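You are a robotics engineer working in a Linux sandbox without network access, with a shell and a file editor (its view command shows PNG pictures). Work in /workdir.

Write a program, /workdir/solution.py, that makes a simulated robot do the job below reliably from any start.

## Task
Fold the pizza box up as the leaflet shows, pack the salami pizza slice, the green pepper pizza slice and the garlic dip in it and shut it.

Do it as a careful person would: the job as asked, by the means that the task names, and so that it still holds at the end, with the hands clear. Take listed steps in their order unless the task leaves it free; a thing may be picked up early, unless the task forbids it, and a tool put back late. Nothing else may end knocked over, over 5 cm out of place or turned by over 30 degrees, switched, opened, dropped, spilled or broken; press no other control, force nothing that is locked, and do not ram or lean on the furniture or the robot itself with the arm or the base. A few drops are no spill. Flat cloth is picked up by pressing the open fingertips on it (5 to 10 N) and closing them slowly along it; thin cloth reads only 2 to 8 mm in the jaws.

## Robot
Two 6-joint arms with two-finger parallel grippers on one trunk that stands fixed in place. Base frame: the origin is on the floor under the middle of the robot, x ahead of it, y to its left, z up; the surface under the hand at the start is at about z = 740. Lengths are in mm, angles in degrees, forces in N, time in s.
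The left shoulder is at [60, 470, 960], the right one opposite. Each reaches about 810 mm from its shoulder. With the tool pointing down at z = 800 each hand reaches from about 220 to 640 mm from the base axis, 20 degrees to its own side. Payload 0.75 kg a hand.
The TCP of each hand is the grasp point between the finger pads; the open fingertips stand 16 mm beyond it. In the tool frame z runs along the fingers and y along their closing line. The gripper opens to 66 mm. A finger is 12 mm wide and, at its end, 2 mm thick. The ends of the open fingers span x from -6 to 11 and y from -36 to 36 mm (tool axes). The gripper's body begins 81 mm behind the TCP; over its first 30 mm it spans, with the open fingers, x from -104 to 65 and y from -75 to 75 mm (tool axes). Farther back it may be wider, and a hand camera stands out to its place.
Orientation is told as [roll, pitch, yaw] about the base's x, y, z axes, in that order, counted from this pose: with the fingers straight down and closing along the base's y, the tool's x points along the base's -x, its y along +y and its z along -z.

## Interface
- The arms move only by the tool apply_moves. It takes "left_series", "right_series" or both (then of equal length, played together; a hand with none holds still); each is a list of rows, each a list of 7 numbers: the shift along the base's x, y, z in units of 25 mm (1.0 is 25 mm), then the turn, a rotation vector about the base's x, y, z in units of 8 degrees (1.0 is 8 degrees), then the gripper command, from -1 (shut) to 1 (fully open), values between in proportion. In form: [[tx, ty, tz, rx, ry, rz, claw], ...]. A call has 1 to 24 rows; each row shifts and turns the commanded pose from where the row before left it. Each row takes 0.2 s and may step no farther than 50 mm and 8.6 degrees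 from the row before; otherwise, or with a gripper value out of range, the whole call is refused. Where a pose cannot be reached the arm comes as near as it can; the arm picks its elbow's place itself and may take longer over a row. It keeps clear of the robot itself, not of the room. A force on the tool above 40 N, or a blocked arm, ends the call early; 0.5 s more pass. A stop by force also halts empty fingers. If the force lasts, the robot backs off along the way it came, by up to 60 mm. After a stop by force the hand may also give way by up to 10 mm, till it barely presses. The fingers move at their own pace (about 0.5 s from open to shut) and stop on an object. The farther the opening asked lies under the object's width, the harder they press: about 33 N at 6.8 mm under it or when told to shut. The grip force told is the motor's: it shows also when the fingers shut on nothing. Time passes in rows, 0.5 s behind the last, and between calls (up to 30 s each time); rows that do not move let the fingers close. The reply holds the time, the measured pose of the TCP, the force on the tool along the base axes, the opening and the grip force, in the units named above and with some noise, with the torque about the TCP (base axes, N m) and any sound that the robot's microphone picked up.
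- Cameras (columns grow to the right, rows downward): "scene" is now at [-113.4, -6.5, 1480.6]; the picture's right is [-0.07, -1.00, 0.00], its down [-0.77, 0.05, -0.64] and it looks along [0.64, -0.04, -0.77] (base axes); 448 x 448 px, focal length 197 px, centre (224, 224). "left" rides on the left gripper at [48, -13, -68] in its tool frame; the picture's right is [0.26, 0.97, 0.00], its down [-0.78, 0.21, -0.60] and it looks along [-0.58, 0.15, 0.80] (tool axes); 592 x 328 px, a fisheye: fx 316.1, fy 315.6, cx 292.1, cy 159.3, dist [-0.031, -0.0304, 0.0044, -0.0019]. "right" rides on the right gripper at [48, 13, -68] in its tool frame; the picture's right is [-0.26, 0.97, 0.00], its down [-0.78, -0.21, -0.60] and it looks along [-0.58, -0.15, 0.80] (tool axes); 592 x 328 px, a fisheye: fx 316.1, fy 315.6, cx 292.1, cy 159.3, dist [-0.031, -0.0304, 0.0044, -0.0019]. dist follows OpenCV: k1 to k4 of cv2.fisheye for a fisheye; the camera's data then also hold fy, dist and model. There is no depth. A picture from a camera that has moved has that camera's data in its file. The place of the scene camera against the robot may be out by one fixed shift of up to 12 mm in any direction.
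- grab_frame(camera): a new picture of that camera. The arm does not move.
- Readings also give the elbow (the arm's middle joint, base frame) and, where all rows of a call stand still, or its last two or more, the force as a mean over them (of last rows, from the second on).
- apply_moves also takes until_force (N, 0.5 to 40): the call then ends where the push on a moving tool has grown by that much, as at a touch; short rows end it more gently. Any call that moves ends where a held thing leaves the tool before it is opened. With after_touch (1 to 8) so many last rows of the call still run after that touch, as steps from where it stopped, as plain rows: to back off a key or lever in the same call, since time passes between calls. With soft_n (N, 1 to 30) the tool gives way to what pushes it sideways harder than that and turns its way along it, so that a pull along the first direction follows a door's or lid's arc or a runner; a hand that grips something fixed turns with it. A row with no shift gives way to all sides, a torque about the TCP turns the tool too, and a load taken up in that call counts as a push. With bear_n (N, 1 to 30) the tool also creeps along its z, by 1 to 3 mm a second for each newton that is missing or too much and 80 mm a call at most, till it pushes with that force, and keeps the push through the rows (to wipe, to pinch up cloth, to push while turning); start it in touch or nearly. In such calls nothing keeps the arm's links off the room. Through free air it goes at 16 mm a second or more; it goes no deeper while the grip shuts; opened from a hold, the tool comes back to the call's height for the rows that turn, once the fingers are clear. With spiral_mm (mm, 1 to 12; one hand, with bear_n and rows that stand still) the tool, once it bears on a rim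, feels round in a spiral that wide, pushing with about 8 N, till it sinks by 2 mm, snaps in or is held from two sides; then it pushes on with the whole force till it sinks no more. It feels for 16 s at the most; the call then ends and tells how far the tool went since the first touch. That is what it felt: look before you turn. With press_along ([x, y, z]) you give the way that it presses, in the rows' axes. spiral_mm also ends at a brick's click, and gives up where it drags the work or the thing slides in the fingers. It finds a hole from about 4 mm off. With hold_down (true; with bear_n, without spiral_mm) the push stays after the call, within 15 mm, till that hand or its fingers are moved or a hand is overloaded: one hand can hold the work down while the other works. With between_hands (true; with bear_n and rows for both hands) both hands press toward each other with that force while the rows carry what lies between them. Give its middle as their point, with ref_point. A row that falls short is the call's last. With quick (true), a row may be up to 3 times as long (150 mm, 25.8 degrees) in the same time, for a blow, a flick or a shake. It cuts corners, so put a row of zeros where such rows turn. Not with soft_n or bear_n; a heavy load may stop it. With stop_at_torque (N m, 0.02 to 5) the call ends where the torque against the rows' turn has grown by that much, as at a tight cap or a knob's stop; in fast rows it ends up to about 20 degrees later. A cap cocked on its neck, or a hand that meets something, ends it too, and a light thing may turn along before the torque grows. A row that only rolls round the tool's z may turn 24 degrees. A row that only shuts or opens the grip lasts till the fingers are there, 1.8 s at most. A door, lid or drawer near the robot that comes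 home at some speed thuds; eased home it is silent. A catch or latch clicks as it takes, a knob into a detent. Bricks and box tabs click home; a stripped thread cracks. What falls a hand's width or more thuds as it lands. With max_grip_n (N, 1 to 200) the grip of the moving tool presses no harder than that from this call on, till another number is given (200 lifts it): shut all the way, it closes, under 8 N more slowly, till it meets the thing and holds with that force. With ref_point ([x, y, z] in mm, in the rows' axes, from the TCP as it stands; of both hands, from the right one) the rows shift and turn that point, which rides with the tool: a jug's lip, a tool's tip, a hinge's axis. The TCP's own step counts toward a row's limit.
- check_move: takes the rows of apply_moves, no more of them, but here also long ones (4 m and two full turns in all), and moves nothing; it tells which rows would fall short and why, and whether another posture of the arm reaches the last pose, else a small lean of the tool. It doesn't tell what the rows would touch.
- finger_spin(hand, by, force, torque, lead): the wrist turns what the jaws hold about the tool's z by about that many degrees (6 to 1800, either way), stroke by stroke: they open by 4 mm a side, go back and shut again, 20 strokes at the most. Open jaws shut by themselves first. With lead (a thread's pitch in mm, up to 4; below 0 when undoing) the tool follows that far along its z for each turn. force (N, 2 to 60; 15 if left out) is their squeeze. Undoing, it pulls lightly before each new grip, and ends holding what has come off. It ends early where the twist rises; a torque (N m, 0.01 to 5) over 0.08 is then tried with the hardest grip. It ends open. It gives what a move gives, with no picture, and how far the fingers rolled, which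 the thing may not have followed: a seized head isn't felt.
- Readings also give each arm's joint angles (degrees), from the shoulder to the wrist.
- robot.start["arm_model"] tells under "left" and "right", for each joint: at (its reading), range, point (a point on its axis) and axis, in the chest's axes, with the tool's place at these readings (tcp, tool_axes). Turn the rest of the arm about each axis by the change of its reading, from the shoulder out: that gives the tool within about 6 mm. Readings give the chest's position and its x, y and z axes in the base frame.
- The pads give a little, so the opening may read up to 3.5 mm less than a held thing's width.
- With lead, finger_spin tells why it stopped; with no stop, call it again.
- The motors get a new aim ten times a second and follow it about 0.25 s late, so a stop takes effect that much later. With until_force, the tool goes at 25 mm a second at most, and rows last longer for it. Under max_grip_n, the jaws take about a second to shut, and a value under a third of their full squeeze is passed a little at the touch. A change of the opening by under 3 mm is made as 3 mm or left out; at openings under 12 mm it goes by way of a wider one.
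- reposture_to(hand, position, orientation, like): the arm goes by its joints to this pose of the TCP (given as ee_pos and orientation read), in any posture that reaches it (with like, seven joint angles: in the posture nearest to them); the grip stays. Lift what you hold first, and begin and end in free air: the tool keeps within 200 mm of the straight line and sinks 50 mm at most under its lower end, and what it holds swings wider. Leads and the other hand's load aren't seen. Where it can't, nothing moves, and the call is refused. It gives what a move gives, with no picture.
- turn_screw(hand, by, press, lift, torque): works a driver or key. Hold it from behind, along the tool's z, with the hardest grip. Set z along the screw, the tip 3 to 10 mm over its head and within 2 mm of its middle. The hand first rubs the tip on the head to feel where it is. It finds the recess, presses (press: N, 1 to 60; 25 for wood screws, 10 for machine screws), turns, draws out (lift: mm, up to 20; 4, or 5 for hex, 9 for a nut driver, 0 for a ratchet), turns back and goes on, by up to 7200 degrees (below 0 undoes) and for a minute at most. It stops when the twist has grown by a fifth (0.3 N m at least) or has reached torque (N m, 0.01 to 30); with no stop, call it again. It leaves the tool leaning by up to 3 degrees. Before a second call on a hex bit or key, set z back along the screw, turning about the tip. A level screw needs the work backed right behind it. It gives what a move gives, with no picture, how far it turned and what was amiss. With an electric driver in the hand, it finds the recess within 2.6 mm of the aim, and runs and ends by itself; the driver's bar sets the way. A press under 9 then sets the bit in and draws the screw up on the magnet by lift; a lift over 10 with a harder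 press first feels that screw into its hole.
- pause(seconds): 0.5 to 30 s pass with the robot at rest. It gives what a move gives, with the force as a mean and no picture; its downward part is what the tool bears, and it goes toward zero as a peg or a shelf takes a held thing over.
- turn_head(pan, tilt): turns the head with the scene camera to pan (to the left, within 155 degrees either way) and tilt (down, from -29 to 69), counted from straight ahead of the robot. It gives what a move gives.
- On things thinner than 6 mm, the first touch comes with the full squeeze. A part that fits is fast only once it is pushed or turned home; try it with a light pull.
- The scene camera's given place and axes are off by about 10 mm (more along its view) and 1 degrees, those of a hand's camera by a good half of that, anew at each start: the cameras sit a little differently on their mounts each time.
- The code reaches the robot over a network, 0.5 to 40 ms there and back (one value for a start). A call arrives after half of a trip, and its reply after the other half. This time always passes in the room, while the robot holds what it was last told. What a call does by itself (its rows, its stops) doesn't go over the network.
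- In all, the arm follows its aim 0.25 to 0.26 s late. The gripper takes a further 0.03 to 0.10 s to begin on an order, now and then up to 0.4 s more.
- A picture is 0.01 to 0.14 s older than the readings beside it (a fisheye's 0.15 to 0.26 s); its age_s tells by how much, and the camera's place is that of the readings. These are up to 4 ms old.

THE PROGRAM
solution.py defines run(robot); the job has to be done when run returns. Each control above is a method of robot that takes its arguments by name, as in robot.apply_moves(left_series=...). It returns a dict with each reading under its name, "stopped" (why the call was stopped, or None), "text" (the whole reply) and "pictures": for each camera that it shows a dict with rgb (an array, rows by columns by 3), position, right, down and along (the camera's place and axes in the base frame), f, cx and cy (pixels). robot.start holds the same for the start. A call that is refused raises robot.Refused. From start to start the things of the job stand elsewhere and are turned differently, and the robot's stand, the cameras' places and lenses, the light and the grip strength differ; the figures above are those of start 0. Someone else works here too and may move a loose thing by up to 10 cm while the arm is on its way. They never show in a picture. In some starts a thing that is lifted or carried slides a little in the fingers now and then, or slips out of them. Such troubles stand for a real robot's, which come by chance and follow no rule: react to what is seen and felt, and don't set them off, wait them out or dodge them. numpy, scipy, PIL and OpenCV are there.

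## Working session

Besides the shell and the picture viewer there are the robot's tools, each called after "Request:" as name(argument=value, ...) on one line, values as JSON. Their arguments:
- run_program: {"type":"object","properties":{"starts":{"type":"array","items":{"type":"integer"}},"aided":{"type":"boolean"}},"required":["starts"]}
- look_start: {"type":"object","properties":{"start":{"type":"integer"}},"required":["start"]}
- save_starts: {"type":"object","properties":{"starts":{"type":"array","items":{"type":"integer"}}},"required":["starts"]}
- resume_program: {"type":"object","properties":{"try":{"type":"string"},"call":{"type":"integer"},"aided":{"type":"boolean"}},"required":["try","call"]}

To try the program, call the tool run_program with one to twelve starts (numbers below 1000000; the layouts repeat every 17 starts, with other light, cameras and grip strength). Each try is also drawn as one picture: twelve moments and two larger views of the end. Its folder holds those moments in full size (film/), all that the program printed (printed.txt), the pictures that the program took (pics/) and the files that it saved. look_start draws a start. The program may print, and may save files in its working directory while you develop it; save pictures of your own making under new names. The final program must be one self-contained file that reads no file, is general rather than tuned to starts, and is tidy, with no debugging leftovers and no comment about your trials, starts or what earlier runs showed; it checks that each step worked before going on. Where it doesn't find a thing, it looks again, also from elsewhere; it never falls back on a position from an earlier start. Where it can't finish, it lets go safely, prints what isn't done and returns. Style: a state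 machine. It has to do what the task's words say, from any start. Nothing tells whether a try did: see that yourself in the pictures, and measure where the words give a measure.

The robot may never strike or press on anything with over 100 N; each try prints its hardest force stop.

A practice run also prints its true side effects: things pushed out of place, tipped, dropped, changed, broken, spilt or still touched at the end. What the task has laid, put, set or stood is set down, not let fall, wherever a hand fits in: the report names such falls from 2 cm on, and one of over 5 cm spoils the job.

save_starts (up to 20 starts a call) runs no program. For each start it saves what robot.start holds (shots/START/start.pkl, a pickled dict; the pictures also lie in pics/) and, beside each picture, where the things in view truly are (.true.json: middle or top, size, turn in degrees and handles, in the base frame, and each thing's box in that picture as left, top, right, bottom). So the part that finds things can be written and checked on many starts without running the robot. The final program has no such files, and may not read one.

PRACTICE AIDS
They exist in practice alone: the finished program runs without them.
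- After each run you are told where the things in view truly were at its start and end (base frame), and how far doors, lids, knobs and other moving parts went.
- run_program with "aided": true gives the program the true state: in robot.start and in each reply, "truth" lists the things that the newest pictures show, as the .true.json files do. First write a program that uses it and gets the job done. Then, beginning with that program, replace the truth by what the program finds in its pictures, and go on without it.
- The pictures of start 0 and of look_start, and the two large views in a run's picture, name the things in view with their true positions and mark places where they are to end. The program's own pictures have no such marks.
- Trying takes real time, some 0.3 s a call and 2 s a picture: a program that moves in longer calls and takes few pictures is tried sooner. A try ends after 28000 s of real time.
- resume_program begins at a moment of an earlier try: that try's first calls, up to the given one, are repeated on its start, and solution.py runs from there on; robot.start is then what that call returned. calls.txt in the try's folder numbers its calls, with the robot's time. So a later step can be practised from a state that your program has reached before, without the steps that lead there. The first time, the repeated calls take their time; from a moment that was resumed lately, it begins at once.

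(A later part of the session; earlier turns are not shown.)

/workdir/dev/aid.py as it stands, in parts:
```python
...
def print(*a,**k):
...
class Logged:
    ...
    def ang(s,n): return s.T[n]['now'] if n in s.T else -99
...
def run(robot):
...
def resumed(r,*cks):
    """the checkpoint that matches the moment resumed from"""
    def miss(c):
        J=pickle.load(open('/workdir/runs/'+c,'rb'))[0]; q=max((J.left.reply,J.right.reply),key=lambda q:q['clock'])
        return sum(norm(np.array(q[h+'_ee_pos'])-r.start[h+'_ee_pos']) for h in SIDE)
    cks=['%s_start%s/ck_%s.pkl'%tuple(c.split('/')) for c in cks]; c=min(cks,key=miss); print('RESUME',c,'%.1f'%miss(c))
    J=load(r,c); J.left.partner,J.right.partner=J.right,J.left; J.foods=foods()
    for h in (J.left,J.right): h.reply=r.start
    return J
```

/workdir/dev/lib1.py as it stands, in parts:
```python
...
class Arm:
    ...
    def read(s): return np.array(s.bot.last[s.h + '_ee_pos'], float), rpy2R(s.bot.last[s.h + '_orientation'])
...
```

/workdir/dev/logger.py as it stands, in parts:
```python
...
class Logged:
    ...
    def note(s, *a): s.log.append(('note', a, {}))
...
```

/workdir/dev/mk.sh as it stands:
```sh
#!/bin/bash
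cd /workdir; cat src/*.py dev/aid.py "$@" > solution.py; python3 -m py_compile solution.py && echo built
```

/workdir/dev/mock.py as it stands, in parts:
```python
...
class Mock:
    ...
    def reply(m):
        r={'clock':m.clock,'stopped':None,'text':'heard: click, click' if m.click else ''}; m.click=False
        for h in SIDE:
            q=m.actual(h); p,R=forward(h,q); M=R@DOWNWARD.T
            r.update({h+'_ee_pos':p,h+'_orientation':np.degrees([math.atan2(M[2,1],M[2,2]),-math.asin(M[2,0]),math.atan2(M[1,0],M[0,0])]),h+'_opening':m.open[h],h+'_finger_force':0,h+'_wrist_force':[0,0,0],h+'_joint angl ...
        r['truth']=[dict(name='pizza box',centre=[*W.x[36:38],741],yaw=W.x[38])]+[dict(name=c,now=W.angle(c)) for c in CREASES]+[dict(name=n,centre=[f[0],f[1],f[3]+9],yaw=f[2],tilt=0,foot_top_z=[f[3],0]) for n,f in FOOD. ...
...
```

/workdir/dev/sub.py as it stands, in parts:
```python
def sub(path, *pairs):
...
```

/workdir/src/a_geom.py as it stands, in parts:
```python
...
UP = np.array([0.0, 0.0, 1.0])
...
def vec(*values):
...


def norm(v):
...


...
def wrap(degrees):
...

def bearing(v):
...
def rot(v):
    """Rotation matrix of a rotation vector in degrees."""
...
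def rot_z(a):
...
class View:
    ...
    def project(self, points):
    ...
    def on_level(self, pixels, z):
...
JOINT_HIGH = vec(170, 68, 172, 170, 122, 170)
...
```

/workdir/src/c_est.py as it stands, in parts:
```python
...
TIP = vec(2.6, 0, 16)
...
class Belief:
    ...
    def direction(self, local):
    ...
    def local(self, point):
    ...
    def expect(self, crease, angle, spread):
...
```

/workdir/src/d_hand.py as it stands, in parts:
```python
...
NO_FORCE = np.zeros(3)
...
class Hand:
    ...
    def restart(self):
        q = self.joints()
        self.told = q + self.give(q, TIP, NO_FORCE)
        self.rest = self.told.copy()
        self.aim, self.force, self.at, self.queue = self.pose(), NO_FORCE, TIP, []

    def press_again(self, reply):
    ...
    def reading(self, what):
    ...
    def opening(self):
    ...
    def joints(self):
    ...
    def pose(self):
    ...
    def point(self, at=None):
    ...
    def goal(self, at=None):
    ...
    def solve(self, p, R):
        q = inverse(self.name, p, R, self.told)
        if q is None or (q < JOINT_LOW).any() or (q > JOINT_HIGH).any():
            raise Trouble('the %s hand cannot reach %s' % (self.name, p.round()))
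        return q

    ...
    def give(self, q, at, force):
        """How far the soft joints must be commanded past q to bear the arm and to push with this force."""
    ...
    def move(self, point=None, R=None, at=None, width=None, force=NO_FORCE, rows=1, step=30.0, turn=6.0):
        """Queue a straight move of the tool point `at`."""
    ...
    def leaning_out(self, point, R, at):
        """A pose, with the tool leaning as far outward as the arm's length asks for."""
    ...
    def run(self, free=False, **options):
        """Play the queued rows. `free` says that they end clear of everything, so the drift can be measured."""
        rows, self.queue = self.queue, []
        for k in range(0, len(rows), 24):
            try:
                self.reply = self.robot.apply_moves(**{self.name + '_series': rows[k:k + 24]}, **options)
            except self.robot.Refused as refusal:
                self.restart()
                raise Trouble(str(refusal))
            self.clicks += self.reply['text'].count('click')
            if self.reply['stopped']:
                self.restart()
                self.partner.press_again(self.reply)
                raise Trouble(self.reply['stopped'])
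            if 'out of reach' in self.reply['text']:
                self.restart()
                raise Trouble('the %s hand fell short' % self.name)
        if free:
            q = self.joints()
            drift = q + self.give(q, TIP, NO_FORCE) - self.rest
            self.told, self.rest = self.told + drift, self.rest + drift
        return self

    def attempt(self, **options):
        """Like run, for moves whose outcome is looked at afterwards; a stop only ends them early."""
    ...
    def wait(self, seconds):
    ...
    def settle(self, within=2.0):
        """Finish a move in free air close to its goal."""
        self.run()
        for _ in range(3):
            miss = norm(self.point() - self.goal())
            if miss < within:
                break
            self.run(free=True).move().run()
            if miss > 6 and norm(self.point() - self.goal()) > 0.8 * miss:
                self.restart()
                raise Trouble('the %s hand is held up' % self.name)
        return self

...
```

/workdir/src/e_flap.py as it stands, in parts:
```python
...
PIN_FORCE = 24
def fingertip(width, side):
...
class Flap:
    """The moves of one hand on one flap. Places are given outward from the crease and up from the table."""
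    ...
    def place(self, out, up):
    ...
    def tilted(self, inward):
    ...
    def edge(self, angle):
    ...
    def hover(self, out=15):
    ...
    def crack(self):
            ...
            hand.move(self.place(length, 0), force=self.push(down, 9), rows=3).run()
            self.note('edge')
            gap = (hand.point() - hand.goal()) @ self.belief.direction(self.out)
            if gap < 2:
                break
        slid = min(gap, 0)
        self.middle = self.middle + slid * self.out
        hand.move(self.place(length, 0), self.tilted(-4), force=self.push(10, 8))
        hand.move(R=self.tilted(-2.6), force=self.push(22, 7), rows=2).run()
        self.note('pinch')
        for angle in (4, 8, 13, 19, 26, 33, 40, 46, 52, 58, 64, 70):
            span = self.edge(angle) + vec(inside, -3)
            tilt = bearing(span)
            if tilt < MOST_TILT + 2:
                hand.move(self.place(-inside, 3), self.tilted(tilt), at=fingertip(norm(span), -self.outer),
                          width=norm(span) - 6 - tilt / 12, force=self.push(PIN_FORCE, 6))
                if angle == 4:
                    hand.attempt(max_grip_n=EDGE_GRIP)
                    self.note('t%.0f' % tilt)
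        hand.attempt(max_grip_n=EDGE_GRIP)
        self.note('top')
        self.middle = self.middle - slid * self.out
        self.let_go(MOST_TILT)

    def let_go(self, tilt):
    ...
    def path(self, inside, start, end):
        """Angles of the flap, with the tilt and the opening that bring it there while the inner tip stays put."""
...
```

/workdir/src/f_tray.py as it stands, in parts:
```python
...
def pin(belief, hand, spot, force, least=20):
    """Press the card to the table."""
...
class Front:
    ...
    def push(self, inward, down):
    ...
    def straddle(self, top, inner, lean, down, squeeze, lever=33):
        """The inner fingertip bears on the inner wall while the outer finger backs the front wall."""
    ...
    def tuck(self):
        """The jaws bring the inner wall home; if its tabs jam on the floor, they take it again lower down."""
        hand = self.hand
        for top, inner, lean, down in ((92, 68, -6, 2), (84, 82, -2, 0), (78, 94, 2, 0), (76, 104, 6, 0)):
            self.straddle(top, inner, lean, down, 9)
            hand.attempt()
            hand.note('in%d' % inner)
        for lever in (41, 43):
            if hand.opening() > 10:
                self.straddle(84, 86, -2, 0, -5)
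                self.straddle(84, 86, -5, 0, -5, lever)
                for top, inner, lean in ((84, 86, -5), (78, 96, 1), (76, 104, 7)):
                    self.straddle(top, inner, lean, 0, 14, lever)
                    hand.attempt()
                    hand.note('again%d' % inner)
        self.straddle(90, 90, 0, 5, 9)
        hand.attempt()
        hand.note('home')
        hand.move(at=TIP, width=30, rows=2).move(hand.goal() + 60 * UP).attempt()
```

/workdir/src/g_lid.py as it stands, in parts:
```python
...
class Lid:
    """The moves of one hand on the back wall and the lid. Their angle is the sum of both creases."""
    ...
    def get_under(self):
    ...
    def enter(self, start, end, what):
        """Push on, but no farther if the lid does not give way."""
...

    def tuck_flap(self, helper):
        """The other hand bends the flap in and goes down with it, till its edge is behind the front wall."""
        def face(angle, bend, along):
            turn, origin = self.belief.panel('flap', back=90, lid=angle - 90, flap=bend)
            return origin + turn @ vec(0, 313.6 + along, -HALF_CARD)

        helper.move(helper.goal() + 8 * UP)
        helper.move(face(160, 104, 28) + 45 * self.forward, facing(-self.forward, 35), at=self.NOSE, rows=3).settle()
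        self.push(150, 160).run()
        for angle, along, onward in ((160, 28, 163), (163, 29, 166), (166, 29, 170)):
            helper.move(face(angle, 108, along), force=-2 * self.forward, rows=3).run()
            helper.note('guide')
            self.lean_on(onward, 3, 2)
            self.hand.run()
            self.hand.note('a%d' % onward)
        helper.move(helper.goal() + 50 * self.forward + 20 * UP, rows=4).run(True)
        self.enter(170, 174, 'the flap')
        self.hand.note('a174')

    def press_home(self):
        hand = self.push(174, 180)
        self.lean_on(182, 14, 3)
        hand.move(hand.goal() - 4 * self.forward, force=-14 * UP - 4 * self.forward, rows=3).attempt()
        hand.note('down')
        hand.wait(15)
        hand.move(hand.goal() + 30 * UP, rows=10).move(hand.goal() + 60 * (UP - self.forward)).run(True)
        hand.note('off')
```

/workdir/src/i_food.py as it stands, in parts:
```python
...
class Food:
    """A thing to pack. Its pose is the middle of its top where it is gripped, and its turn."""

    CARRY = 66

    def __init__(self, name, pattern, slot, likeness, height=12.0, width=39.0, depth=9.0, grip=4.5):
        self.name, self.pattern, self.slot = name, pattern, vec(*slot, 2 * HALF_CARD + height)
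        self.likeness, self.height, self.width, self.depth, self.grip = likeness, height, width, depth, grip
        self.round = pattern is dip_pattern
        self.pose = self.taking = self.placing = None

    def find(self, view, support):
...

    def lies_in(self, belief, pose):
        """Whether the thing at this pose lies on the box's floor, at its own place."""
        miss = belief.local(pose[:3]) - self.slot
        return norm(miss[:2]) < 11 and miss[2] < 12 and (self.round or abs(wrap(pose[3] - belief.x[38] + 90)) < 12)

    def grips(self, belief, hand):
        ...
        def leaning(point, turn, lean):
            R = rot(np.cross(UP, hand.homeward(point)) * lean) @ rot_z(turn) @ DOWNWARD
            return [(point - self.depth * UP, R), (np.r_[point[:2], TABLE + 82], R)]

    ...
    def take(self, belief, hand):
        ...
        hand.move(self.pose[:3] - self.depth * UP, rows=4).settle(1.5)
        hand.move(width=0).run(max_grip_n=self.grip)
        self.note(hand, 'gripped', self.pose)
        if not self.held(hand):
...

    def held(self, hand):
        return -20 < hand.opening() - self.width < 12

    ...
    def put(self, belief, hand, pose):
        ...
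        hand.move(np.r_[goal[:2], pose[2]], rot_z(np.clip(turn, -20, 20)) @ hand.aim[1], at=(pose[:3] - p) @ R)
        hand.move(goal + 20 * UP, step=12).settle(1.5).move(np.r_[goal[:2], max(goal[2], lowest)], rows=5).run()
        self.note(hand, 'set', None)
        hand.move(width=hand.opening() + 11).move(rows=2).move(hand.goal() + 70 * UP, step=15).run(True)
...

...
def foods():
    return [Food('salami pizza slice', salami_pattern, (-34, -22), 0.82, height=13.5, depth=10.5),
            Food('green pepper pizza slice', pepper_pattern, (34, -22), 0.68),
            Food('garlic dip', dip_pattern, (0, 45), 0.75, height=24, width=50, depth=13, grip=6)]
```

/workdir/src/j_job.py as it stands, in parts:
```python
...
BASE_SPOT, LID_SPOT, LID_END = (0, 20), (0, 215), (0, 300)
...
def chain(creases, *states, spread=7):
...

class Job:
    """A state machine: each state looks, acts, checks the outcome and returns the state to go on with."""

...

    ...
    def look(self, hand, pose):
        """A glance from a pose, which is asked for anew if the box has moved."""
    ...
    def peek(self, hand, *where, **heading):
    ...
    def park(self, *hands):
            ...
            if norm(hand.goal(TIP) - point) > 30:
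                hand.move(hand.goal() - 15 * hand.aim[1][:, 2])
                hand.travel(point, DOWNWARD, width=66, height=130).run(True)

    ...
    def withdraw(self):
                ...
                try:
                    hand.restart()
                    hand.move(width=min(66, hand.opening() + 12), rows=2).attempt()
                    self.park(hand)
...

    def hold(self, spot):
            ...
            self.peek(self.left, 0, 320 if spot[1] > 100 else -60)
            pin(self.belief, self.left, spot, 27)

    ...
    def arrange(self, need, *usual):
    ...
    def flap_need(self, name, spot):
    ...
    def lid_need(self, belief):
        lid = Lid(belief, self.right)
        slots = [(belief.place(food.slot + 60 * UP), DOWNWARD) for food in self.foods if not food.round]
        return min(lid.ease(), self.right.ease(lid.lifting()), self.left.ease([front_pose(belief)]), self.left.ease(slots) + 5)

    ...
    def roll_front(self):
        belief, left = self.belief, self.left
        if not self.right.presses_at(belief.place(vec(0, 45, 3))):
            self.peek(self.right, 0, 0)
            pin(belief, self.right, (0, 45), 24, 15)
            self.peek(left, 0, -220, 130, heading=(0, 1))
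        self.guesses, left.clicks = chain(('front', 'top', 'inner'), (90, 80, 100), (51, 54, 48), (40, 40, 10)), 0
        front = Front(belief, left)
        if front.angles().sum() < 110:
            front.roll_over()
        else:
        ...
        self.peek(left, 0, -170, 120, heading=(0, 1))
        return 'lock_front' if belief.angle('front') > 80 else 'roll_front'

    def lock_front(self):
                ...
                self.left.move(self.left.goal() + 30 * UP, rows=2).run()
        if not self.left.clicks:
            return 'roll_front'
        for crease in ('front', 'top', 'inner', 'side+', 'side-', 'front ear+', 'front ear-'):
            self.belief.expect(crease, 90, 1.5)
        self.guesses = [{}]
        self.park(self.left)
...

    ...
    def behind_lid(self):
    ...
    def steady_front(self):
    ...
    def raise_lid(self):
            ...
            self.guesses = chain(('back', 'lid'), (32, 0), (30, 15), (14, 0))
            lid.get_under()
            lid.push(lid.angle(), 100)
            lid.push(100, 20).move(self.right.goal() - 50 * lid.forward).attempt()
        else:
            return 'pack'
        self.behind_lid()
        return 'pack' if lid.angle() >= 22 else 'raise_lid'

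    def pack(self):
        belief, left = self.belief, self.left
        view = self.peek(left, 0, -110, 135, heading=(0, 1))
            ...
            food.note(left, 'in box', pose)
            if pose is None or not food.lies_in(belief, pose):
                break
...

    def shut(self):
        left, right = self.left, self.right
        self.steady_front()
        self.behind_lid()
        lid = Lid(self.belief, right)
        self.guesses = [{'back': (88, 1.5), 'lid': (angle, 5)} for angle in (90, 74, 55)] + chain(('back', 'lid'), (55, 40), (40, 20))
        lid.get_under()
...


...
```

```bash
cd /workdir && python3 - <<'E'
import sys; sys.path.insert(0,'dev')
from sub import sub
sub('src/d_hand.py',
"""        q = self.joints()
        self.told = q + self.give(q, TIP, NO_FORCE)
        self.rest = self.told.copy()
        self.aim, self.force, self.at, self.queue = self.pose(), NO_FORCE, TIP, []
""","""        \"\"\"Go on from a commanded pose that is the measured one.\"\"\"
        told = self.joints() + self.give(self.joints(), TIP, NO_FORCE)
        self.played = told, told, NO_FORCE
        self.forget()

    def forget(self):
        \"\"\"Drop the rows that have not been played, and aim for where the hand is.\"\"\"
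        self.told, self.rest, self.force = self.played
        self.aim, self.at, self.queue = self.pose(), TIP, []
""",
"""(q > JOINT_HIGH).any():
            raise""","""(q > JOINT_HIGH).any():
            self.forget()
            raise""",
"""self.rest + drift
        return self
""","""self.rest + drift
        self.played = self.told, self.rest, self.force
        return self
""",
"""            except self.robot.Refused as refusal:
                self.restart()
""","""            except self.robot.Refused as refusal:
                self.forget()
""",
"""            miss = norm(self.point() - self.goal())
            if miss < within:
                break
            self.run(free=True).move().run()
            if miss > 6 and norm(self.point() - self.goal()) > 0.8 * miss:
                self.restart()
""","""            miss = self.point() - self.goal()
            if norm(miss) < within:
                break
            self.run(free=True).move().run()
            if norm(miss) > 7 and (self.point() - self.goal()) @ miss > 0.8 * miss @ miss:
                self.forget()
""")
sub('src/j_job.py',
"hand.move(hand.goal() - 15 * hand.aim[1][:, 2])","hand.move(*hand.leaning_out(hand.goal(TIP) - 15 * hand.aim[1][:, 2], hand.aim[1], TIP), at=TIP)",
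"                    hand.restart()\n","                    hand.forget()\n",
"""            pin(belief, self.right, (0, 45), 24, 15)
            self.peek(left, 0, -220, 130, heading=(0, 1))
        self.guesses, left.clicks = chain(('front', 'top', 'inner'), (90, 80, 100), (51, 54, 48), (40, 40, 10)), 0
""","""            pin(belief, self.right, (0, 45), 24, 15)
            self.peek(left, 0, -220, 130, heading=(0, 1))
        if belief.angle('front') > 75:
            return 'lock_front'
        self.guesses, left.clicks = ROLLED, 0
""",
"""        return 'lock_front' if belief.angle('front') > 80 else 'roll_front'
""","""        return 'lock_front' if belief.angle('front') > 75 else 'roll_front'
""",
"""        if not self.left.clicks:
            return 'roll_front'
""","""        if not self.left.clicks:
            self.guesses = ROLLED
            self.peek(self.left, 0, -170, 120, heading=(0, 1))
            return 'roll_front'
""",
"""class Job:
""","""ROLLED = chain(('front', 'top', 'inner'), (90, 80, 100), (50, 53, 55), (40, 40, 10), (20, 52, 58))


class Job:
""",
"""            if pose is None or not food.lies_in(belief, pose):""","""            if pose is None or not food.lies_in(belief, view, pose):""",
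"""        belief, left = self.belief, self.left
        view = self.peek(left, 0, -110""","""        belief, left = self.belief, self.left
        self.arrange(self.lid_need, 400, 20, 180)
        view = self.peek(left, 0, -110""",
"food.slot + 60 * UP","food.slot + 70 * UP")
sub('src/i_food.py',
"CARRY = 66","CARRY = 82",
"height=12.0, width=39.0, depth=9.0, grip=4.5","height=15.5, width=39.0, depth=11.5, grip=7",
"""    def lies_in(self, belief, pose):
        \"\"\"Whether the thing at this pose lies on the box's floor, at its own place.\"\"\"
        miss = belief.local(pose[:3]) - self.slot
        return norm(miss[:2]) < 11 and miss[2] < 12 and (self.round or abs(wrap(pose[3] - belief.x[38] + 90)) < 12)
""","""    def lies_in(self, belief, view, pose):
        \"\"\"Whether the thing seen at this pose lies on the box's floor, at its own place.\"\"\"
        slot = belief.place(self.slot)
        miss = norm(view.on_level(view.project(pose[:3]), slot[2]) - slot)
        return miss < 13 and pose[2] < slot[2] + 20 and (self.round or abs(wrap(pose[3] - belief.x[38] + 90)) < 12)
""",
"TABLE + 82], R)]","TABLE + self.CARRY + 12], R)]",
"""        hand.move(width=0).run(max_grip_n=self.grip)
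""","""        hand.move(width=0).move(rows=2).run(max_grip_n=self.grip)
""",
"return -20 < hand.opening() - self.width < 12","return -20 < hand.opening() - self.width < 12 and hand.reading('finger_force') > 1",
"rows=5).run()\n","rows=5).settle(3)\n",
"0.82, height=13.5, depth=10.5),","0.8),","depth=13, grip=6)","depth=14, grip=15)")
sub('src/f_tray.py',"""        self.straddle(90, 90, 0, 5, 9)
        hand.attempt()
        hand.note('home')
""","""        for lean, down in ((0, 8), (-8, 20)):
            self.straddle(90, 90, lean, down, 9)
            hand.attempt()
            hand.note('home')
        self.straddle(90, 90, 0, 0, 9)
""")
sub('dev/aid.py',"    for h in (J.left,J.right): h.reply=r.start\n","    for h in (J.left,J.right): h.reply=r.start; h.played=h.told,h.rest,h.force\n")
E
cat > dev/e49.py <<'E'
def bench(J,name,tag,roll=0,yaw=0,grip=16,first=False,tilt0=-2.6,pin=24,inw=6):
    f=Flap(J.belief,J.right,name); r=J.robot
    f.upright=rot_z(yaw)@rot(f.out*roll)@f.upright
    hand, length, width = f.hand, f.length, 65
    outer, inside = fingertip(width, f.outer), width - length
    hand.move(f.place(length + 6, 7), f.tilted(-6), at=outer, width=width).settle()
    hand.move(f.place(length + 5, 0), force=f.push(2), rows=2)
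    hand.move(f.place(length, 0), force=f.push(2, 9), rows=3).run()
    slid=min(0,(hand.point() - hand.goal()) @ f.belief.direction(f.out)); f.middle=f.middle+slid*f.out
    hand.move(f.place(length, 0), f.tilted(-4), force=f.push(10, 8))
    hand.move(R=f.tilted(tilt0), force=f.push(22, 7), rows=2).run()
    if first: hand.move(width=58,force=hand.force).attempt(max_grip_n=grip)
    for angle in (4,8,13):
        span = f.edge(angle) + vec(inside, -3); tilt = bearing(span)
        hand.move(f.place(-inside, 3), f.tilted(tilt), at=fingertip(norm(span), -f.outer), width=norm(span) - 6 - tilt / 12, force=f.push(pin, inw))
    o=[]
    for k in range(6):
        hand.attempt(max_grip_n=grip); o.append('%.0f(%.0f)'%(r.ang(name),hand.reading('finger_force')))
        if r.ang(name)<4: break
        hand.move(force=hand.force)
    f.let_go(tilt)
    print('B',tag,' '.join(o),'-> %.1f'%r.ang(name))
    J.look(J.right,lambda: Flap(J.belief,J.right,name).hover())
def main(r):
    J=resumed(r,'063/38/474'); name='wing-'; Job.note=lambda *a:None
    J.arrange(J.flap_need(name,BASE_SPOT),420,-20,173); J.hold(BASE_SPOT); J.look(J.right,lambda: Flap(J.belief,J.right,name).hover())
    bench(J,name,'base')
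    bench(J,name,'first',first=True)
    bench(J,name,'grip24',grip=24)
    bench(J,name,'tilt-5 first',first=True,tilt0=-5)
    bench(J,name,'inw14',inw=14)
    for roll in (6,-6):
        for yaw in (5,0,-5): bench(J,name,'roll%d yaw%d'%(roll,yaw),roll,yaw)
    bench(J,name,'base')
E
dev/mk.sh dev/e49.py
```

```text
built
```

Request:
resume_program(try="063_start38", call=474, aided=true)

```text
start 38: the program ran to its end; ended at 998 s after 182 calls; force stops 3, the hardest at 44 N; side effects: pz box is still touched; picture: runs/066_start38/film.png
truly, at the start (base frame, mm): pizza box middle [352.0, -178.0, 741.0], turned -9.0 degrees; salami pizza slice middle [492.0, 290.0, 761.0], turned -90.0 degrees; pizza box inside top [352.0, -177.0, 743.0], turned -9.0 degrees; green pepper pizza slice middle [405.0, 289.0, 761.0], turned 90.0 degrees; garlic dip middle [310.0, 290.0, 764.0], turned -90.0 degrees; pizza box left back ear middle [260.0, -47.0, 741.0], turned to 0.0 degrees (shut 90.0, open 0.0); pizza box back wall middle [370.0, -64.0, 741.0], turned to -0.0 degrees (shut 90.0, open 0.0); pizza box left lid wing middle [288.0, 65.0, 741.0], turned to 0.0 degrees (shut 90.0, open 0.0); pizza box left side middle [242.0, -161.0, 741.0], turned to 0.0 degrees (shut 90.0, open 0.0); pizza box lid middle [387.0, 46.0, 741.0], turned to 0.0 degrees (shut 90.0, open 0.0); pizza serving board middle [400.0, 290.0, 746.0], turned -90.0 degrees; pizza box lid flap middle [404.0, 151.0, 741.0], turned to 0.0 degrees (shut 90.0, open 0.0); pizza box right back ear middle [480.0, -81.0, 741.0], turned to 0.0 degrees (shut 90.0, open 0.0); pizza box right lid wing middle [488.0, 34.0, 741.0], turned to 0.0 degrees (shut 90.0, open 0.0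); pizza box right side middle [462.0, -196.0, 741.0], turned to 0.0 degrees (shut 90.0, open 0.0); pizza box left front ear middle [224.0, -277.0, 741.0], turned to -0.0 degrees (shut 90.0, open 0.0)
truly, at the end (base frame, mm): pizza box middle [407.0, -24.0, 741.0], turned 168.0 degrees; salami pizza slice middle [492.0, 290.0, 761.0], turned -90.0 degrees; pizza box inside top [407.0, -26.0, 743.0], turned 168.0 degrees; green pepper pizza slice middle [405.0, 289.0, 761.0], turned 90.0 degrees; garlic dip middle [310.0, 290.0, 764.0], turned -90.0 degrees; pizza box right side middle [322.0, -6.0, 766.0], turned to 89.6 degrees (shut 90.0, open 0.0); pizza box right back ear middle [331.0, -97.0, 766.0], turned to 92.9 degrees (shut 90.0, open 0.0); pizza box left side middle [492.0, -42.0, 766.0], turned to 89.0 degrees (shut 90.0, open 0.0); pizza box left back ear middle [447.0, -122.0, 766.0], turned to 92.4 degrees (shut 90.0, open 0.0); pizza box left lid wing middle [458.0, -271.0, 742.0], turned to 0.0 degrees (shut 90.0, open 0.0); pizza box back wall middle [383.0, -138.0, 741.0], turned to 0.0 degrees (shut 90.0, open 0.0); pizza box inner wall middle [425.0, 59.0, 767.0], turned to 93.3 degrees (shut 90.0, open 0.0); pizza box front wall middle [426.0, 66.0, 766.0], turned to 89.4 degrees (shut 90.0, open 0.0); pizza box wall top middle [425.0, 63.0, 791.0], turned to 85.8 degrees (shut 90.0, open 0.0); pizza box left front ear middle [482.0, 50.0, 767.0], turned to 89.6 degrees (shut 90.0, open 0.0); pizza box lid middle [360.0, -246.0, 741.0], turned to -0.0 degrees (shut 90.0, open 0.0)
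truly, parts that move: pizza box left back ear turns from 90 (shut) to 0 (open) degrees: 0 at the start, -8.8 to 156.3 on the way, 92.4 at the end; pizza box back wall turns from 90 (shut) to 0 (open) degrees: -0 at the start, -0.5 to 1.3 on the way, 0 at the end; pizza box left lid wing turns from 90 (shut) to 0 (open) degrees: 0 at the start, 0 to 13.8 on the way, 0 at the end; pizza box left side turns from 90 (shut) to 0 (open) degrees: 0 at the start, 0 to 140.2 on the way, 89 at the end; pizza box lid turns from 90 (shut) to 0 (open) degrees: 0 at the start, -0.1 to 1 on the way, -0 at the end; pizza box lid flap turns from 90 (shut) to 0 (open) degrees: 0 at the start, 0 to 0.1 on the way, 0.1 at the end; pizza box right back ear turns from 90 (shut) to 0 (open) degrees: 0 at the start, -23 to 157 on the way, 92.9 at the end; pizza box right lid wing turns from 90 (shut) to 0 (open) degrees: 0 at the start, -0.1 to 153.7 on the way, 91.5 at the end
```

```bash
cd /workdir && cat runs/066_start38/log.txt | cut -c1-140
```

```text
RESUME 063_start38/ck_474.pkl 0.8
B base 13(15) 13(15) 13(15) 13(15) 13(14) 13(15) -> 0.0
B first 13(14) 13(15) 13(15) 13(16) 13(15) 13(15) -> 0.0
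B grip24 12(15) 12(15) 12(15) 12(15) 12(15) 12(14) -> 0.0
B tilt-5 first 0(0) -> 0.0
#566 STOP stopped in row 3 (left hand): the force on the tool passed its limit at 40 N (the readings
B inw14 12(11) 12(11) 12(11) 12(11) 12(11) 12(10) -> 0.1
B roll6 yaw5 0(0) -> 0.0
B roll6 yaw0 13(10) 13(10) 13(10) 13(10) 13(10) 13(10) -> 0.0
B roll6 yaw-5 12(9) 12(10) 12(10) 12(11) 12(10) 12(10) -> 0.0
B roll-6 yaw5 12(15) 12(15) 12(14) 12(14) 12(14) 12(14) -> 0.0
B roll-6 yaw0 12(12) 13(11) 13(12) 13(11) 12(11) 12(11) -> 0.0
B roll-6 yaw-5 1(0) -> 1.2
B base 14(15) 14(15) 14(15) 14(15) 14(14) 14(14) -> 0.0
END t=998 real=236 407,-24,741 y168 t0 fr=89 to=86 in=93 si+=90 fe+=90 be+=93 si-=89 fe-=90 be-=92
```

```bash
cd /workdir && python3 - <<'E'
s=open('dev/e49.py').read()
a=s.index("    for angle in (4,8,13):"); b=s.index("    f.let_go(tilt)")
s=s[:a]+'''    o=[]
    for angle in (4,8,13,16,19,22,25,28):
        span = f.edge(angle) + vec(inside, -3); tilt = bearing(span)
        hand.move(f.place(-inside, 3), f.tilted(tilt), at=fingertip(norm(span), -f.outer), width=norm(span) - under - tilt / 12, force=f.push(pin, inw))
        if angle<13: continue
        hand.attempt(max_grip_n=grip); w=hand.opening(); F=np.array(hand.reading('wrist_force'))
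        i=(f.belief.local(hand.point(fingertip(w,-f.outer)))-f.middle)@f.out
        o.append('%.0f(w%.1f/%.0f i%.0f F%.0f l%.1f)'%(r.ang(name),w,hand.reading('finger_force'),i,F[2],r.ang('lid')+r.ang('back')))
        if r.ang(name)<5 or r.ang(name)>stop: break
'''+s[b:]
s=s.replace("inw=6):","inw=6,under=6,stop=23.5):")
a=s.index("    bench(J,name,'base')")
s=s[:a]+'''    bench(J,name,'g8',grip=8)
    bench(J,name,'g12',grip=12)
    bench(J,name,'base')
    bench(J,name,'g16 u12',under=12)
    bench(J,name,'g16 u12 inw12',under=12,inw=12)
    bench(J,name,'g22 u12',under=12,grip=22)
    bench(J,name,'g30 u12',under=12,grip=30)
'''
open('dev/e49.py','w').write(s)
E
dev/mk.sh dev/e49.py
```

```text
built
```

Request:
resume_program(try="063_start38", call=474, aided=true)

```text
start 38: the program ran to its end; ended at 925 s after 107 calls; force stops 0; side effects: pz box is still touched; picture: runs/067_start38/film.png
truly, at the start (base frame, mm): pizza box middle [352.0, -178.0, 741.0], turned -9.0 degrees; salami pizza slice middle [492.0, 290.0, 761.0], turned -90.0 degrees; pizza box inside top [352.0, -177.0, 743.0], turned -9.0 degrees; green pepper pizza slice middle [405.0, 289.0, 761.0], turned 90.0 degrees; garlic dip middle [310.0, 290.0, 764.0], turned -90.0 degrees; pizza box left back ear middle [260.0, -47.0, 741.0], turned to 0.0 degrees (shut 90.0, open 0.0); pizza box back wall middle [370.0, -64.0, 741.0], turned to -0.0 degrees (shut 90.0, open 0.0); pizza box left lid wing middle [288.0, 65.0, 741.0], turned to 0.0 degrees (shut 90.0, open 0.0); pizza box left side middle [242.0, -161.0, 741.0], turned to 0.0 degrees (shut 90.0, open 0.0); pizza box lid middle [387.0, 46.0, 741.0], turned to 0.0 degrees (shut 90.0, open 0.0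); pizza serving board middle [400.0, 290.0, 746.0], turned -90.0 degrees; pizza box lid flap middle [404.0, 151.0, 741.0], turned to 0.0 degrees (shut 90.0, open 0.0); pizza box right back ear middle [480.0, -81.0, 741.0], turned to 0.0 degrees (shut 90.0, open 0.0); pizza box right lid wing middle [488.0, 34.0, 741.0], turned to 0.0 degrees (shut 90.0, open 0.0); pizza box right side middle [462.0, -196.0, 741.0], turned to 0.0 degrees (shut 90.0, open 0.0); pizza box left front ear middle [224.0, -277.0, 741.0], turned to -0.0 degrees (shut 90.0, open 0.0)
truly, at the end (base frame, mm): pizza box middle [406.0, -24.0, 741.0], turned 170.0 degrees; salami pizza slice middle [492.0, 290.0, 761.0], turned -90.0 degrees; pizza box inside top [406.0, -25.0, 743.0], turned 170.0 degrees; green pepper pizza slice middle [405.0, 289.0, 761.0], turned 90.0 degrees; garlic dip middle [310.0, 290.0, 764.0], turned -90.0 degrees; pizza box right side middle [321.0, -8.0, 766.0], turned to 89.7 degrees (shut 90.0, open 0.0); pizza box right back ear middle [333.0, -99.0, 766.0], turned to 93.0 degrees (shut 90.0, open 0.0); pizza box left lid wing middle [465.0, -268.0, 744.0], turned to 7.9 degrees (shut 90.0, open 0.0); pizza box left side middle [492.0, -39.0, 766.0], turned to 89.0 degrees (shut 90.0, open 0.0); pizza box left back ear middle [449.0, -120.0, 766.0], turned to 92.4 degrees (shut 90.0, open 0.0); pizza box inner wall middle [421.0, 60.0, 767.0], turned to 93.3 degrees (shut 90.0, open 0.0); pizza box back wall middle [386.0, -138.0, 741.0], turned to 0.0 degrees (shut 90.0, open 0.0); pizza box front wall middle [422.0, 67.0, 766.0], turned to 89.4 degrees (shut 90.0, open 0.0); pizza box wall top middle [421.0, 64.0, 791.0], turned to 85.8 degrees (shut 90.0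, open 0.0); pizza box left front ear middle [478.0, 53.0, 767.0], turned to 89.6 degrees (shut 90.0, open 0.0); pizza box lid middle [366.0, -247.0, 741.0], turned to -0.0 degrees (shut 90.0, open 0.0)
truly, parts that move: pizza box left back ear turns from 90 (shut) to 0 (open) degrees: 0 at the start, 0 to 92.4 on the way, 92.4 at the end; pizza box back wall turns from 90 (shut) to 0 (open) degrees: -0 at the start, -0.2 to 0.1 on the way, 0 at the end; pizza box left lid wing turns from 90 (shut) to 0 (open) degrees: 0 at the start, 0 to 26 on the way, 7.9 at the end; pizza box left side turns from 90 (shut) to 0 (open) degrees: 0 at the start, 0 to 89 on the way, 89 at the end; pizza box lid turns from 90 (shut) to 0 (open) degrees: 0 at the start, -0.1 to 0.1 on the way, -0 at the end; pizza box lid flap turns from 90 (shut) to 0 (open) degrees: 0 at the start, 0 to 0.1 on the way, 0.1 at the end; pizza box right back ear turns from 90 (shut) to 0 (open) degrees: 0 at the start, 0 to 93 on the way, 93 at the end; pizza box right lid wing turns from 90 (shut) to 0 (open) degrees: 0 at the start, 0 to 91.6 on the way, 91.5 at the end
```

```bash
cd /workdir && cat runs/067_start38/log.txt | cut -c1-240
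```

```text
RESUME 063_start38/ck_474.pkl 0.5
B g8 13(w65.1/7 i-26 F13 l0.0) 0(w58.0/0 i-26 F14 l0.0) -> 0.0
B g12 13(w63.8/10 i-26 F12 l0.0) 14(w63.6/12 i-26 F13 l0.0) 0(w58.6/0 i-26 F12 l0.0) -> 0.0
B base 13(w64.3/15 i-25 F13 l0.0) 0(w58.6/0 i-25 F16 l0.0) -> 0.0
B g16 u12 13(w62.8/14 i-23 F16 l0.0) 15(w62.4/15 i-23 F16 l0.0) 1(w50.6/0 i-23 F17 l0.0) -> 0.6
B g16 u12 inw12 13(w64.9/14 i-26 F14 l0.0) 16(w64.7/15 i-26 F15 l0.0) 19(w64.3/14 i-26 F14 l0.0) 22(w64.0/14 i-26 F17 l0.0) 25(w63.6/15 i-26 F16 l0.0) -> 6.4
B g22 u12 19(w54.8/10 i-19 F11 l0.0) 21(w54.6/9 i-19 F10 l0.0) 23(w54.6/8 i-19 F11 l0.0) 26(w54.2/7 i-19 F10 l0.0) -> 7.4
B g30 u12 20(w56.3/11 i-18 F13 l0.0) 23(w56.1/11 i-18 F13 l0.0) 25(w55.9/10 i-19 F12 l0.0) -> 7.9
END t=925 real=149 406,-24,741 y170 t0 fr=89 to=86 in=93 si+=90 be+=93 si-=89 fe-=90 be-=92 wi-=8
```

```bash
cd /workdir && python3 - <<'E'
s=open('dev/e49.py').read()
a=s.index("    bench(J,name,'g8'")
s=s[:a]+'''    bench(J,name,'6,-5',6,-5,under=12,stop=17.5)
    bench(J,name,'-6,5',-6,5,under=12,stop=17.5)
    bench(J,name,'g16 u12 inw12',under=12,inw=12,stop=17.5)
'''
open('dev/e49.py','w').write(s)
E
dev/mk.sh dev/e49.py
```

```text
built
```

Request:
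resume_program(try="063_start38", call=474, aided=true)

```text
start 38: the program ran to its end; ended at 873 s after 57 calls; force stops 0; side effects: pz box is still touched; picture: runs/068_start38/film.png
truly, at the start (base frame, mm): pizza box middle [352.0, -178.0, 741.0], turned -9.0 degrees; salami pizza slice middle [492.0, 290.0, 761.0], turned -90.0 degrees; pizza box inside top [352.0, -177.0, 743.0], turned -9.0 degrees; green pepper pizza slice middle [405.0, 289.0, 761.0], turned 90.0 degrees; garlic dip middle [310.0, 290.0, 764.0], turned -90.0 degrees; pizza box left back ear middle [260.0, -47.0, 741.0], turned to 0.0 degrees (shut 90.0, open 0.0); pizza box back wall middle [370.0, -64.0, 741.0], turned to -0.0 degrees (shut 90.0, open 0.0); pizza box left lid wing middle [288.0, 65.0, 741.0], turned to 0.0 degrees (shut 90.0, open 0.0); pizza box left side middle [242.0, -161.0, 741.0], turned to 0.0 degrees (shut 90.0, open 0.0); pizza box lid middle [387.0, 46.0, 741.0], turned to 0.0 degrees (shut 90.0, open 0.0); pizza serving board middle [400.0, 290.0, 746.0], turned -90.0 degrees; pizza box lid flap middle [404.0, 151.0, 741.0], turned to 0.0 degrees (shut 90.0, open 0.0); pizza box right back ear middle [480.0, -81.0, 741.0], turned to 0.0 degrees (shut 90.0, open 0.0); pizza box right lid wing middle [488.0, 34.0, 741.0], turned to 0.0 degrees (shut 90.0, open 0.0); pizza box right side middle [462.0, -196.0, 741.0], turned to 0.0 degrees (shut 90.0, open 0.0); pizza box left front ear middle [224.0, -277.0, 741.0], turned to -0.0 degrees (shut 90.0, open 0.0)
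truly, at the end (base frame, mm): pizza box middle [409.0, -22.0, 741.0], turned 172.0 degrees; salami pizza slice middle [492.0, 290.0, 761.0], turned -90.0 degrees; pizza box inside top [408.0, -24.0, 743.0], turned 172.0 degrees; green pepper pizza slice middle [405.0, 289.0, 761.0], turned 90.0 degrees; garlic dip middle [310.0, 290.0, 764.0], turned -90.0 degrees; pizza box right side middle [323.0, -10.0, 766.0], turned to 89.7 degrees (shut 90.0, open 0.0); pizza box right back ear middle [338.0, -100.0, 766.0], turned to 93.0 degrees (shut 90.0, open 0.0); pizza box left back ear middle [455.0, -117.0, 766.0], turned to 92.4 degrees (shut 90.0, open 0.0); pizza box left side middle [495.0, -34.0, 766.0], turned to 89.0 degrees (shut 90.0, open 0.0); pizza box left lid wing middle [477.0, -264.0, 742.0], turned to 2.3 degrees (shut 90.0, open 0.0); pizza box back wall middle [393.0, -137.0, 741.0], turned to 0.0 degrees (shut 90.0, open 0.0); pizza box inner wall middle [420.0, 62.0, 767.0], turned to 93.3 degrees (shut 90.0, open 0.0); pizza box front wall middle [421.0, 69.0, 766.0], turned to 89.4 degrees (shut 90.0, open 0.0); pizza box wall top middle [421.0, 66.0, 791.0], turned to 85.8 degrees (shut 90.0, open 0.0); pizza box left front ear middle [478.0, 57.0, 767.0], turned to 89.6 degrees (shut 90.0, open 0.0); pizza box lid middle [377.0, -247.0, 741.0], turned to -0.0 degrees (shut 90.0, open 0.0)
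truly, parts that move: pizza box left back ear turns from 90 (shut) to 0 (open) degrees: 0 at the start, 0 to 92.4 on the way, 92.4 at the end; pizza box back wall turns from 90 (shut) to 0 (open) degrees: -0 at the start, -0 to -0 on the way, 0 at the end; pizza box left lid wing turns from 90 (shut) to 0 (open) degrees: 0 at the start, 0 to 17.9 on the way, 2.3 at the end; pizza box left side turns from 90 (shut) to 0 (open) degrees: 0 at the start, 0 to 89 on the way, 89 at the end; pizza box lid turns from 90 (shut) to 0 (open) degrees: 0 at the start, 0 to 0.1 on the way, -0 at the end; pizza box lid flap turns from 90 (shut) to 0 (open) degrees: 0 at the start, 0 to 0.1 on the way, 0.1 at the end; pizza box right back ear turns from 90 (shut) to 0 (open) degrees: 0 at the start, 0 to 93 on the way, 93 at the end; pizza box right lid wing turns from 90 (shut) to 0 (open) degrees: 0 at the start, 0 to 91.6 on the way, 91.6 at the end
```

```bash
cd /workdir && cat runs/068_start38/log.txt | cut -c1-240
```

```text
RESUME 063_start38/ck_474.pkl 0.5
B 6,-5 13(w64.5/14 i-25 F12 l0.0) 0(w51.2/0 i-25 F16 l0.0) -> 0.0
B -6,5 12(w63.4/13 i-23 F17 l0.0) 0(w53.1/0 i-23 F19 l0.0) -> 0.0
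B g16 u12 inw12 12(w64.7/14 i-28 F12 l0.0) 15(w64.5/16 i-28 F12 l0.0) 18(w64.3/15 i-28 F12 l0.0) -> 2.3
END t=873 real=82 409,-22,741 y172 t0 fr=89 to=86 in=93 si+=90 be+=93 si-=89 fe-=90 be-=92 wi-=2
```

```bash
cd /workdir && grep -n "def expect" -A7 src/c_est.py && python3 - <<'E'
import sys; sys.path.insert(0,'dev')
from sub import sub
sub('src/e_flap.py',"width=norm(span) - 6 - tilt / 12, force=self.push(PIN_FORCE, 6))","width=norm(span) - 10, force=self.push(PIN_FORCE, np.interp(angle, (26, 46), (12, 6))))",
"hand.move(R=self.tilted(-2.6), force=self.push(22, 7), rows=2)","hand.move(R=self.tilted(-2.6), force=self.push(22, 8), rows=2)")
sub('src/j_job.py',"""        left, right = self.left, self.right
        self.steady_front()
        self.behind_lid()
        lid = Lid(self.belief, right)
""","""        belief, right = self.belief, self.right
        if Lid(belief, right).angle() < 150:
            self.steady_front()
        self.behind_lid()
        lid = Lid(belief, right)
""","""        lid.get_under()
        lid.push(lid.angle(), 125).run()
        lid.enter(125, 138, 'a wing')
        lid.enter(138, 150, 'a wing')
        right.note('a150')
        lid.tuck_flap(left)
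        lid.press_home()
""","""        try:
            lid.get_under()
            if lid.angle() < 150:
                lid.tuck_wings()
                lid.tuck_flap(self.left)
            lid.press_home()
        finally:
            for crease, sprung_back in (('back', 50), ('lid', 40)):
                belief.expect(crease, sprung_back, 8)
""","pin(self.belief, self.left, spot, 27)","pin(self.belief, self.left, spot, 26)")
sub('src/g_lid.py',"""    def tuck_flap(self, helper):""","""    def tuck_wings(self):
        self.push(self.angle(), 125).run()
        self.enter(125, 138, 'a wing')
        self.enter(138, 150, 'a wing')
        self.hand.note('a150')

    def tuck_flap(self, helper):""","hand.wait(15)","hand.wait(25)")
E
dev/mk.sh; timeout 500 python3 dev/mock.py 5 300; tail -3 /tmp/mock/log.txt
```

```text
127:    def expect(self, crease, angle, spread):
128-        self.assume(40 + CREASES.index(crease), angle, spread)
129-
130-    def loosen(self, mm, degrees):
131-        self.cov[[36, 37, 38], [36, 37, 38]] += vec(mm, mm, degrees) ** 2
132-
133-    def forget_slack(self, hand, q):
134-        """The play in the gears settles anew as the joints turn."""
built
 at 404,16,181 off 0,-1,-0.3 z-0.4 ba=43~2(42) li=-1~3(0)
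pack: the salami pizza slice is not in the jaws
Not done: the step "pack" did not work, and what follows it is left.
END t=1326 real=56 404,17,741 y-179 t0 fr=90 to=88 in=92 ba=42 fl=84 si+=90 fe+=92 be+=92 wi+=95 si-=90 fe-=92 be-=92 wi-=95

pack: the salami pizza slice is not in the jaws
Not done: the step "pack" did not work, and what follows it is left.
END t=1326 real=56 404,17,741 y-179 t0 fr=90 to=88 in=92 ba=42 fl=84 si+=90 fe+=92 be+=92 wi+=95 si-=90 fe-=92 be-=92 wi-=95
```

```bash
cd /workdir && grep -n "finger_force" dev/mock.py | cut -c1-260; sed -i "s/_finger_force'\]=0/_finger_force']=5/; s/_finger_force':0/_finger_force':5/" dev/mock.py; timeout 500 python3 dev/mock.py 5 200
```

```text
26:            r.update({h+'_ee_pos':p,h+'_orientation':np.degrees([math.atan2(M[2,1],M[2,2]),-math.asin(M[2,0]),math.atan2(M[1,0],M[0,0])]),h+'_opening':m.open[h],h+'_finger_force':0,h+'_wrist_force':[0,0,0],h+'_joint angles':np.insert(q,2,0)})
.00 s1.1 at 403,16,-179 off -1,-1,-0.1 z-0.5 ba=88~1(88) li=90~1(90)
END t=1297 real=56 404,17,741 y-179 t0 fr=90 to=88 in=92 ba=88 li=90 fl=84 si+=90 fe+=92 be+=92 wi+=95 si-=90 fe-=92 be-=92 wi-=95
```

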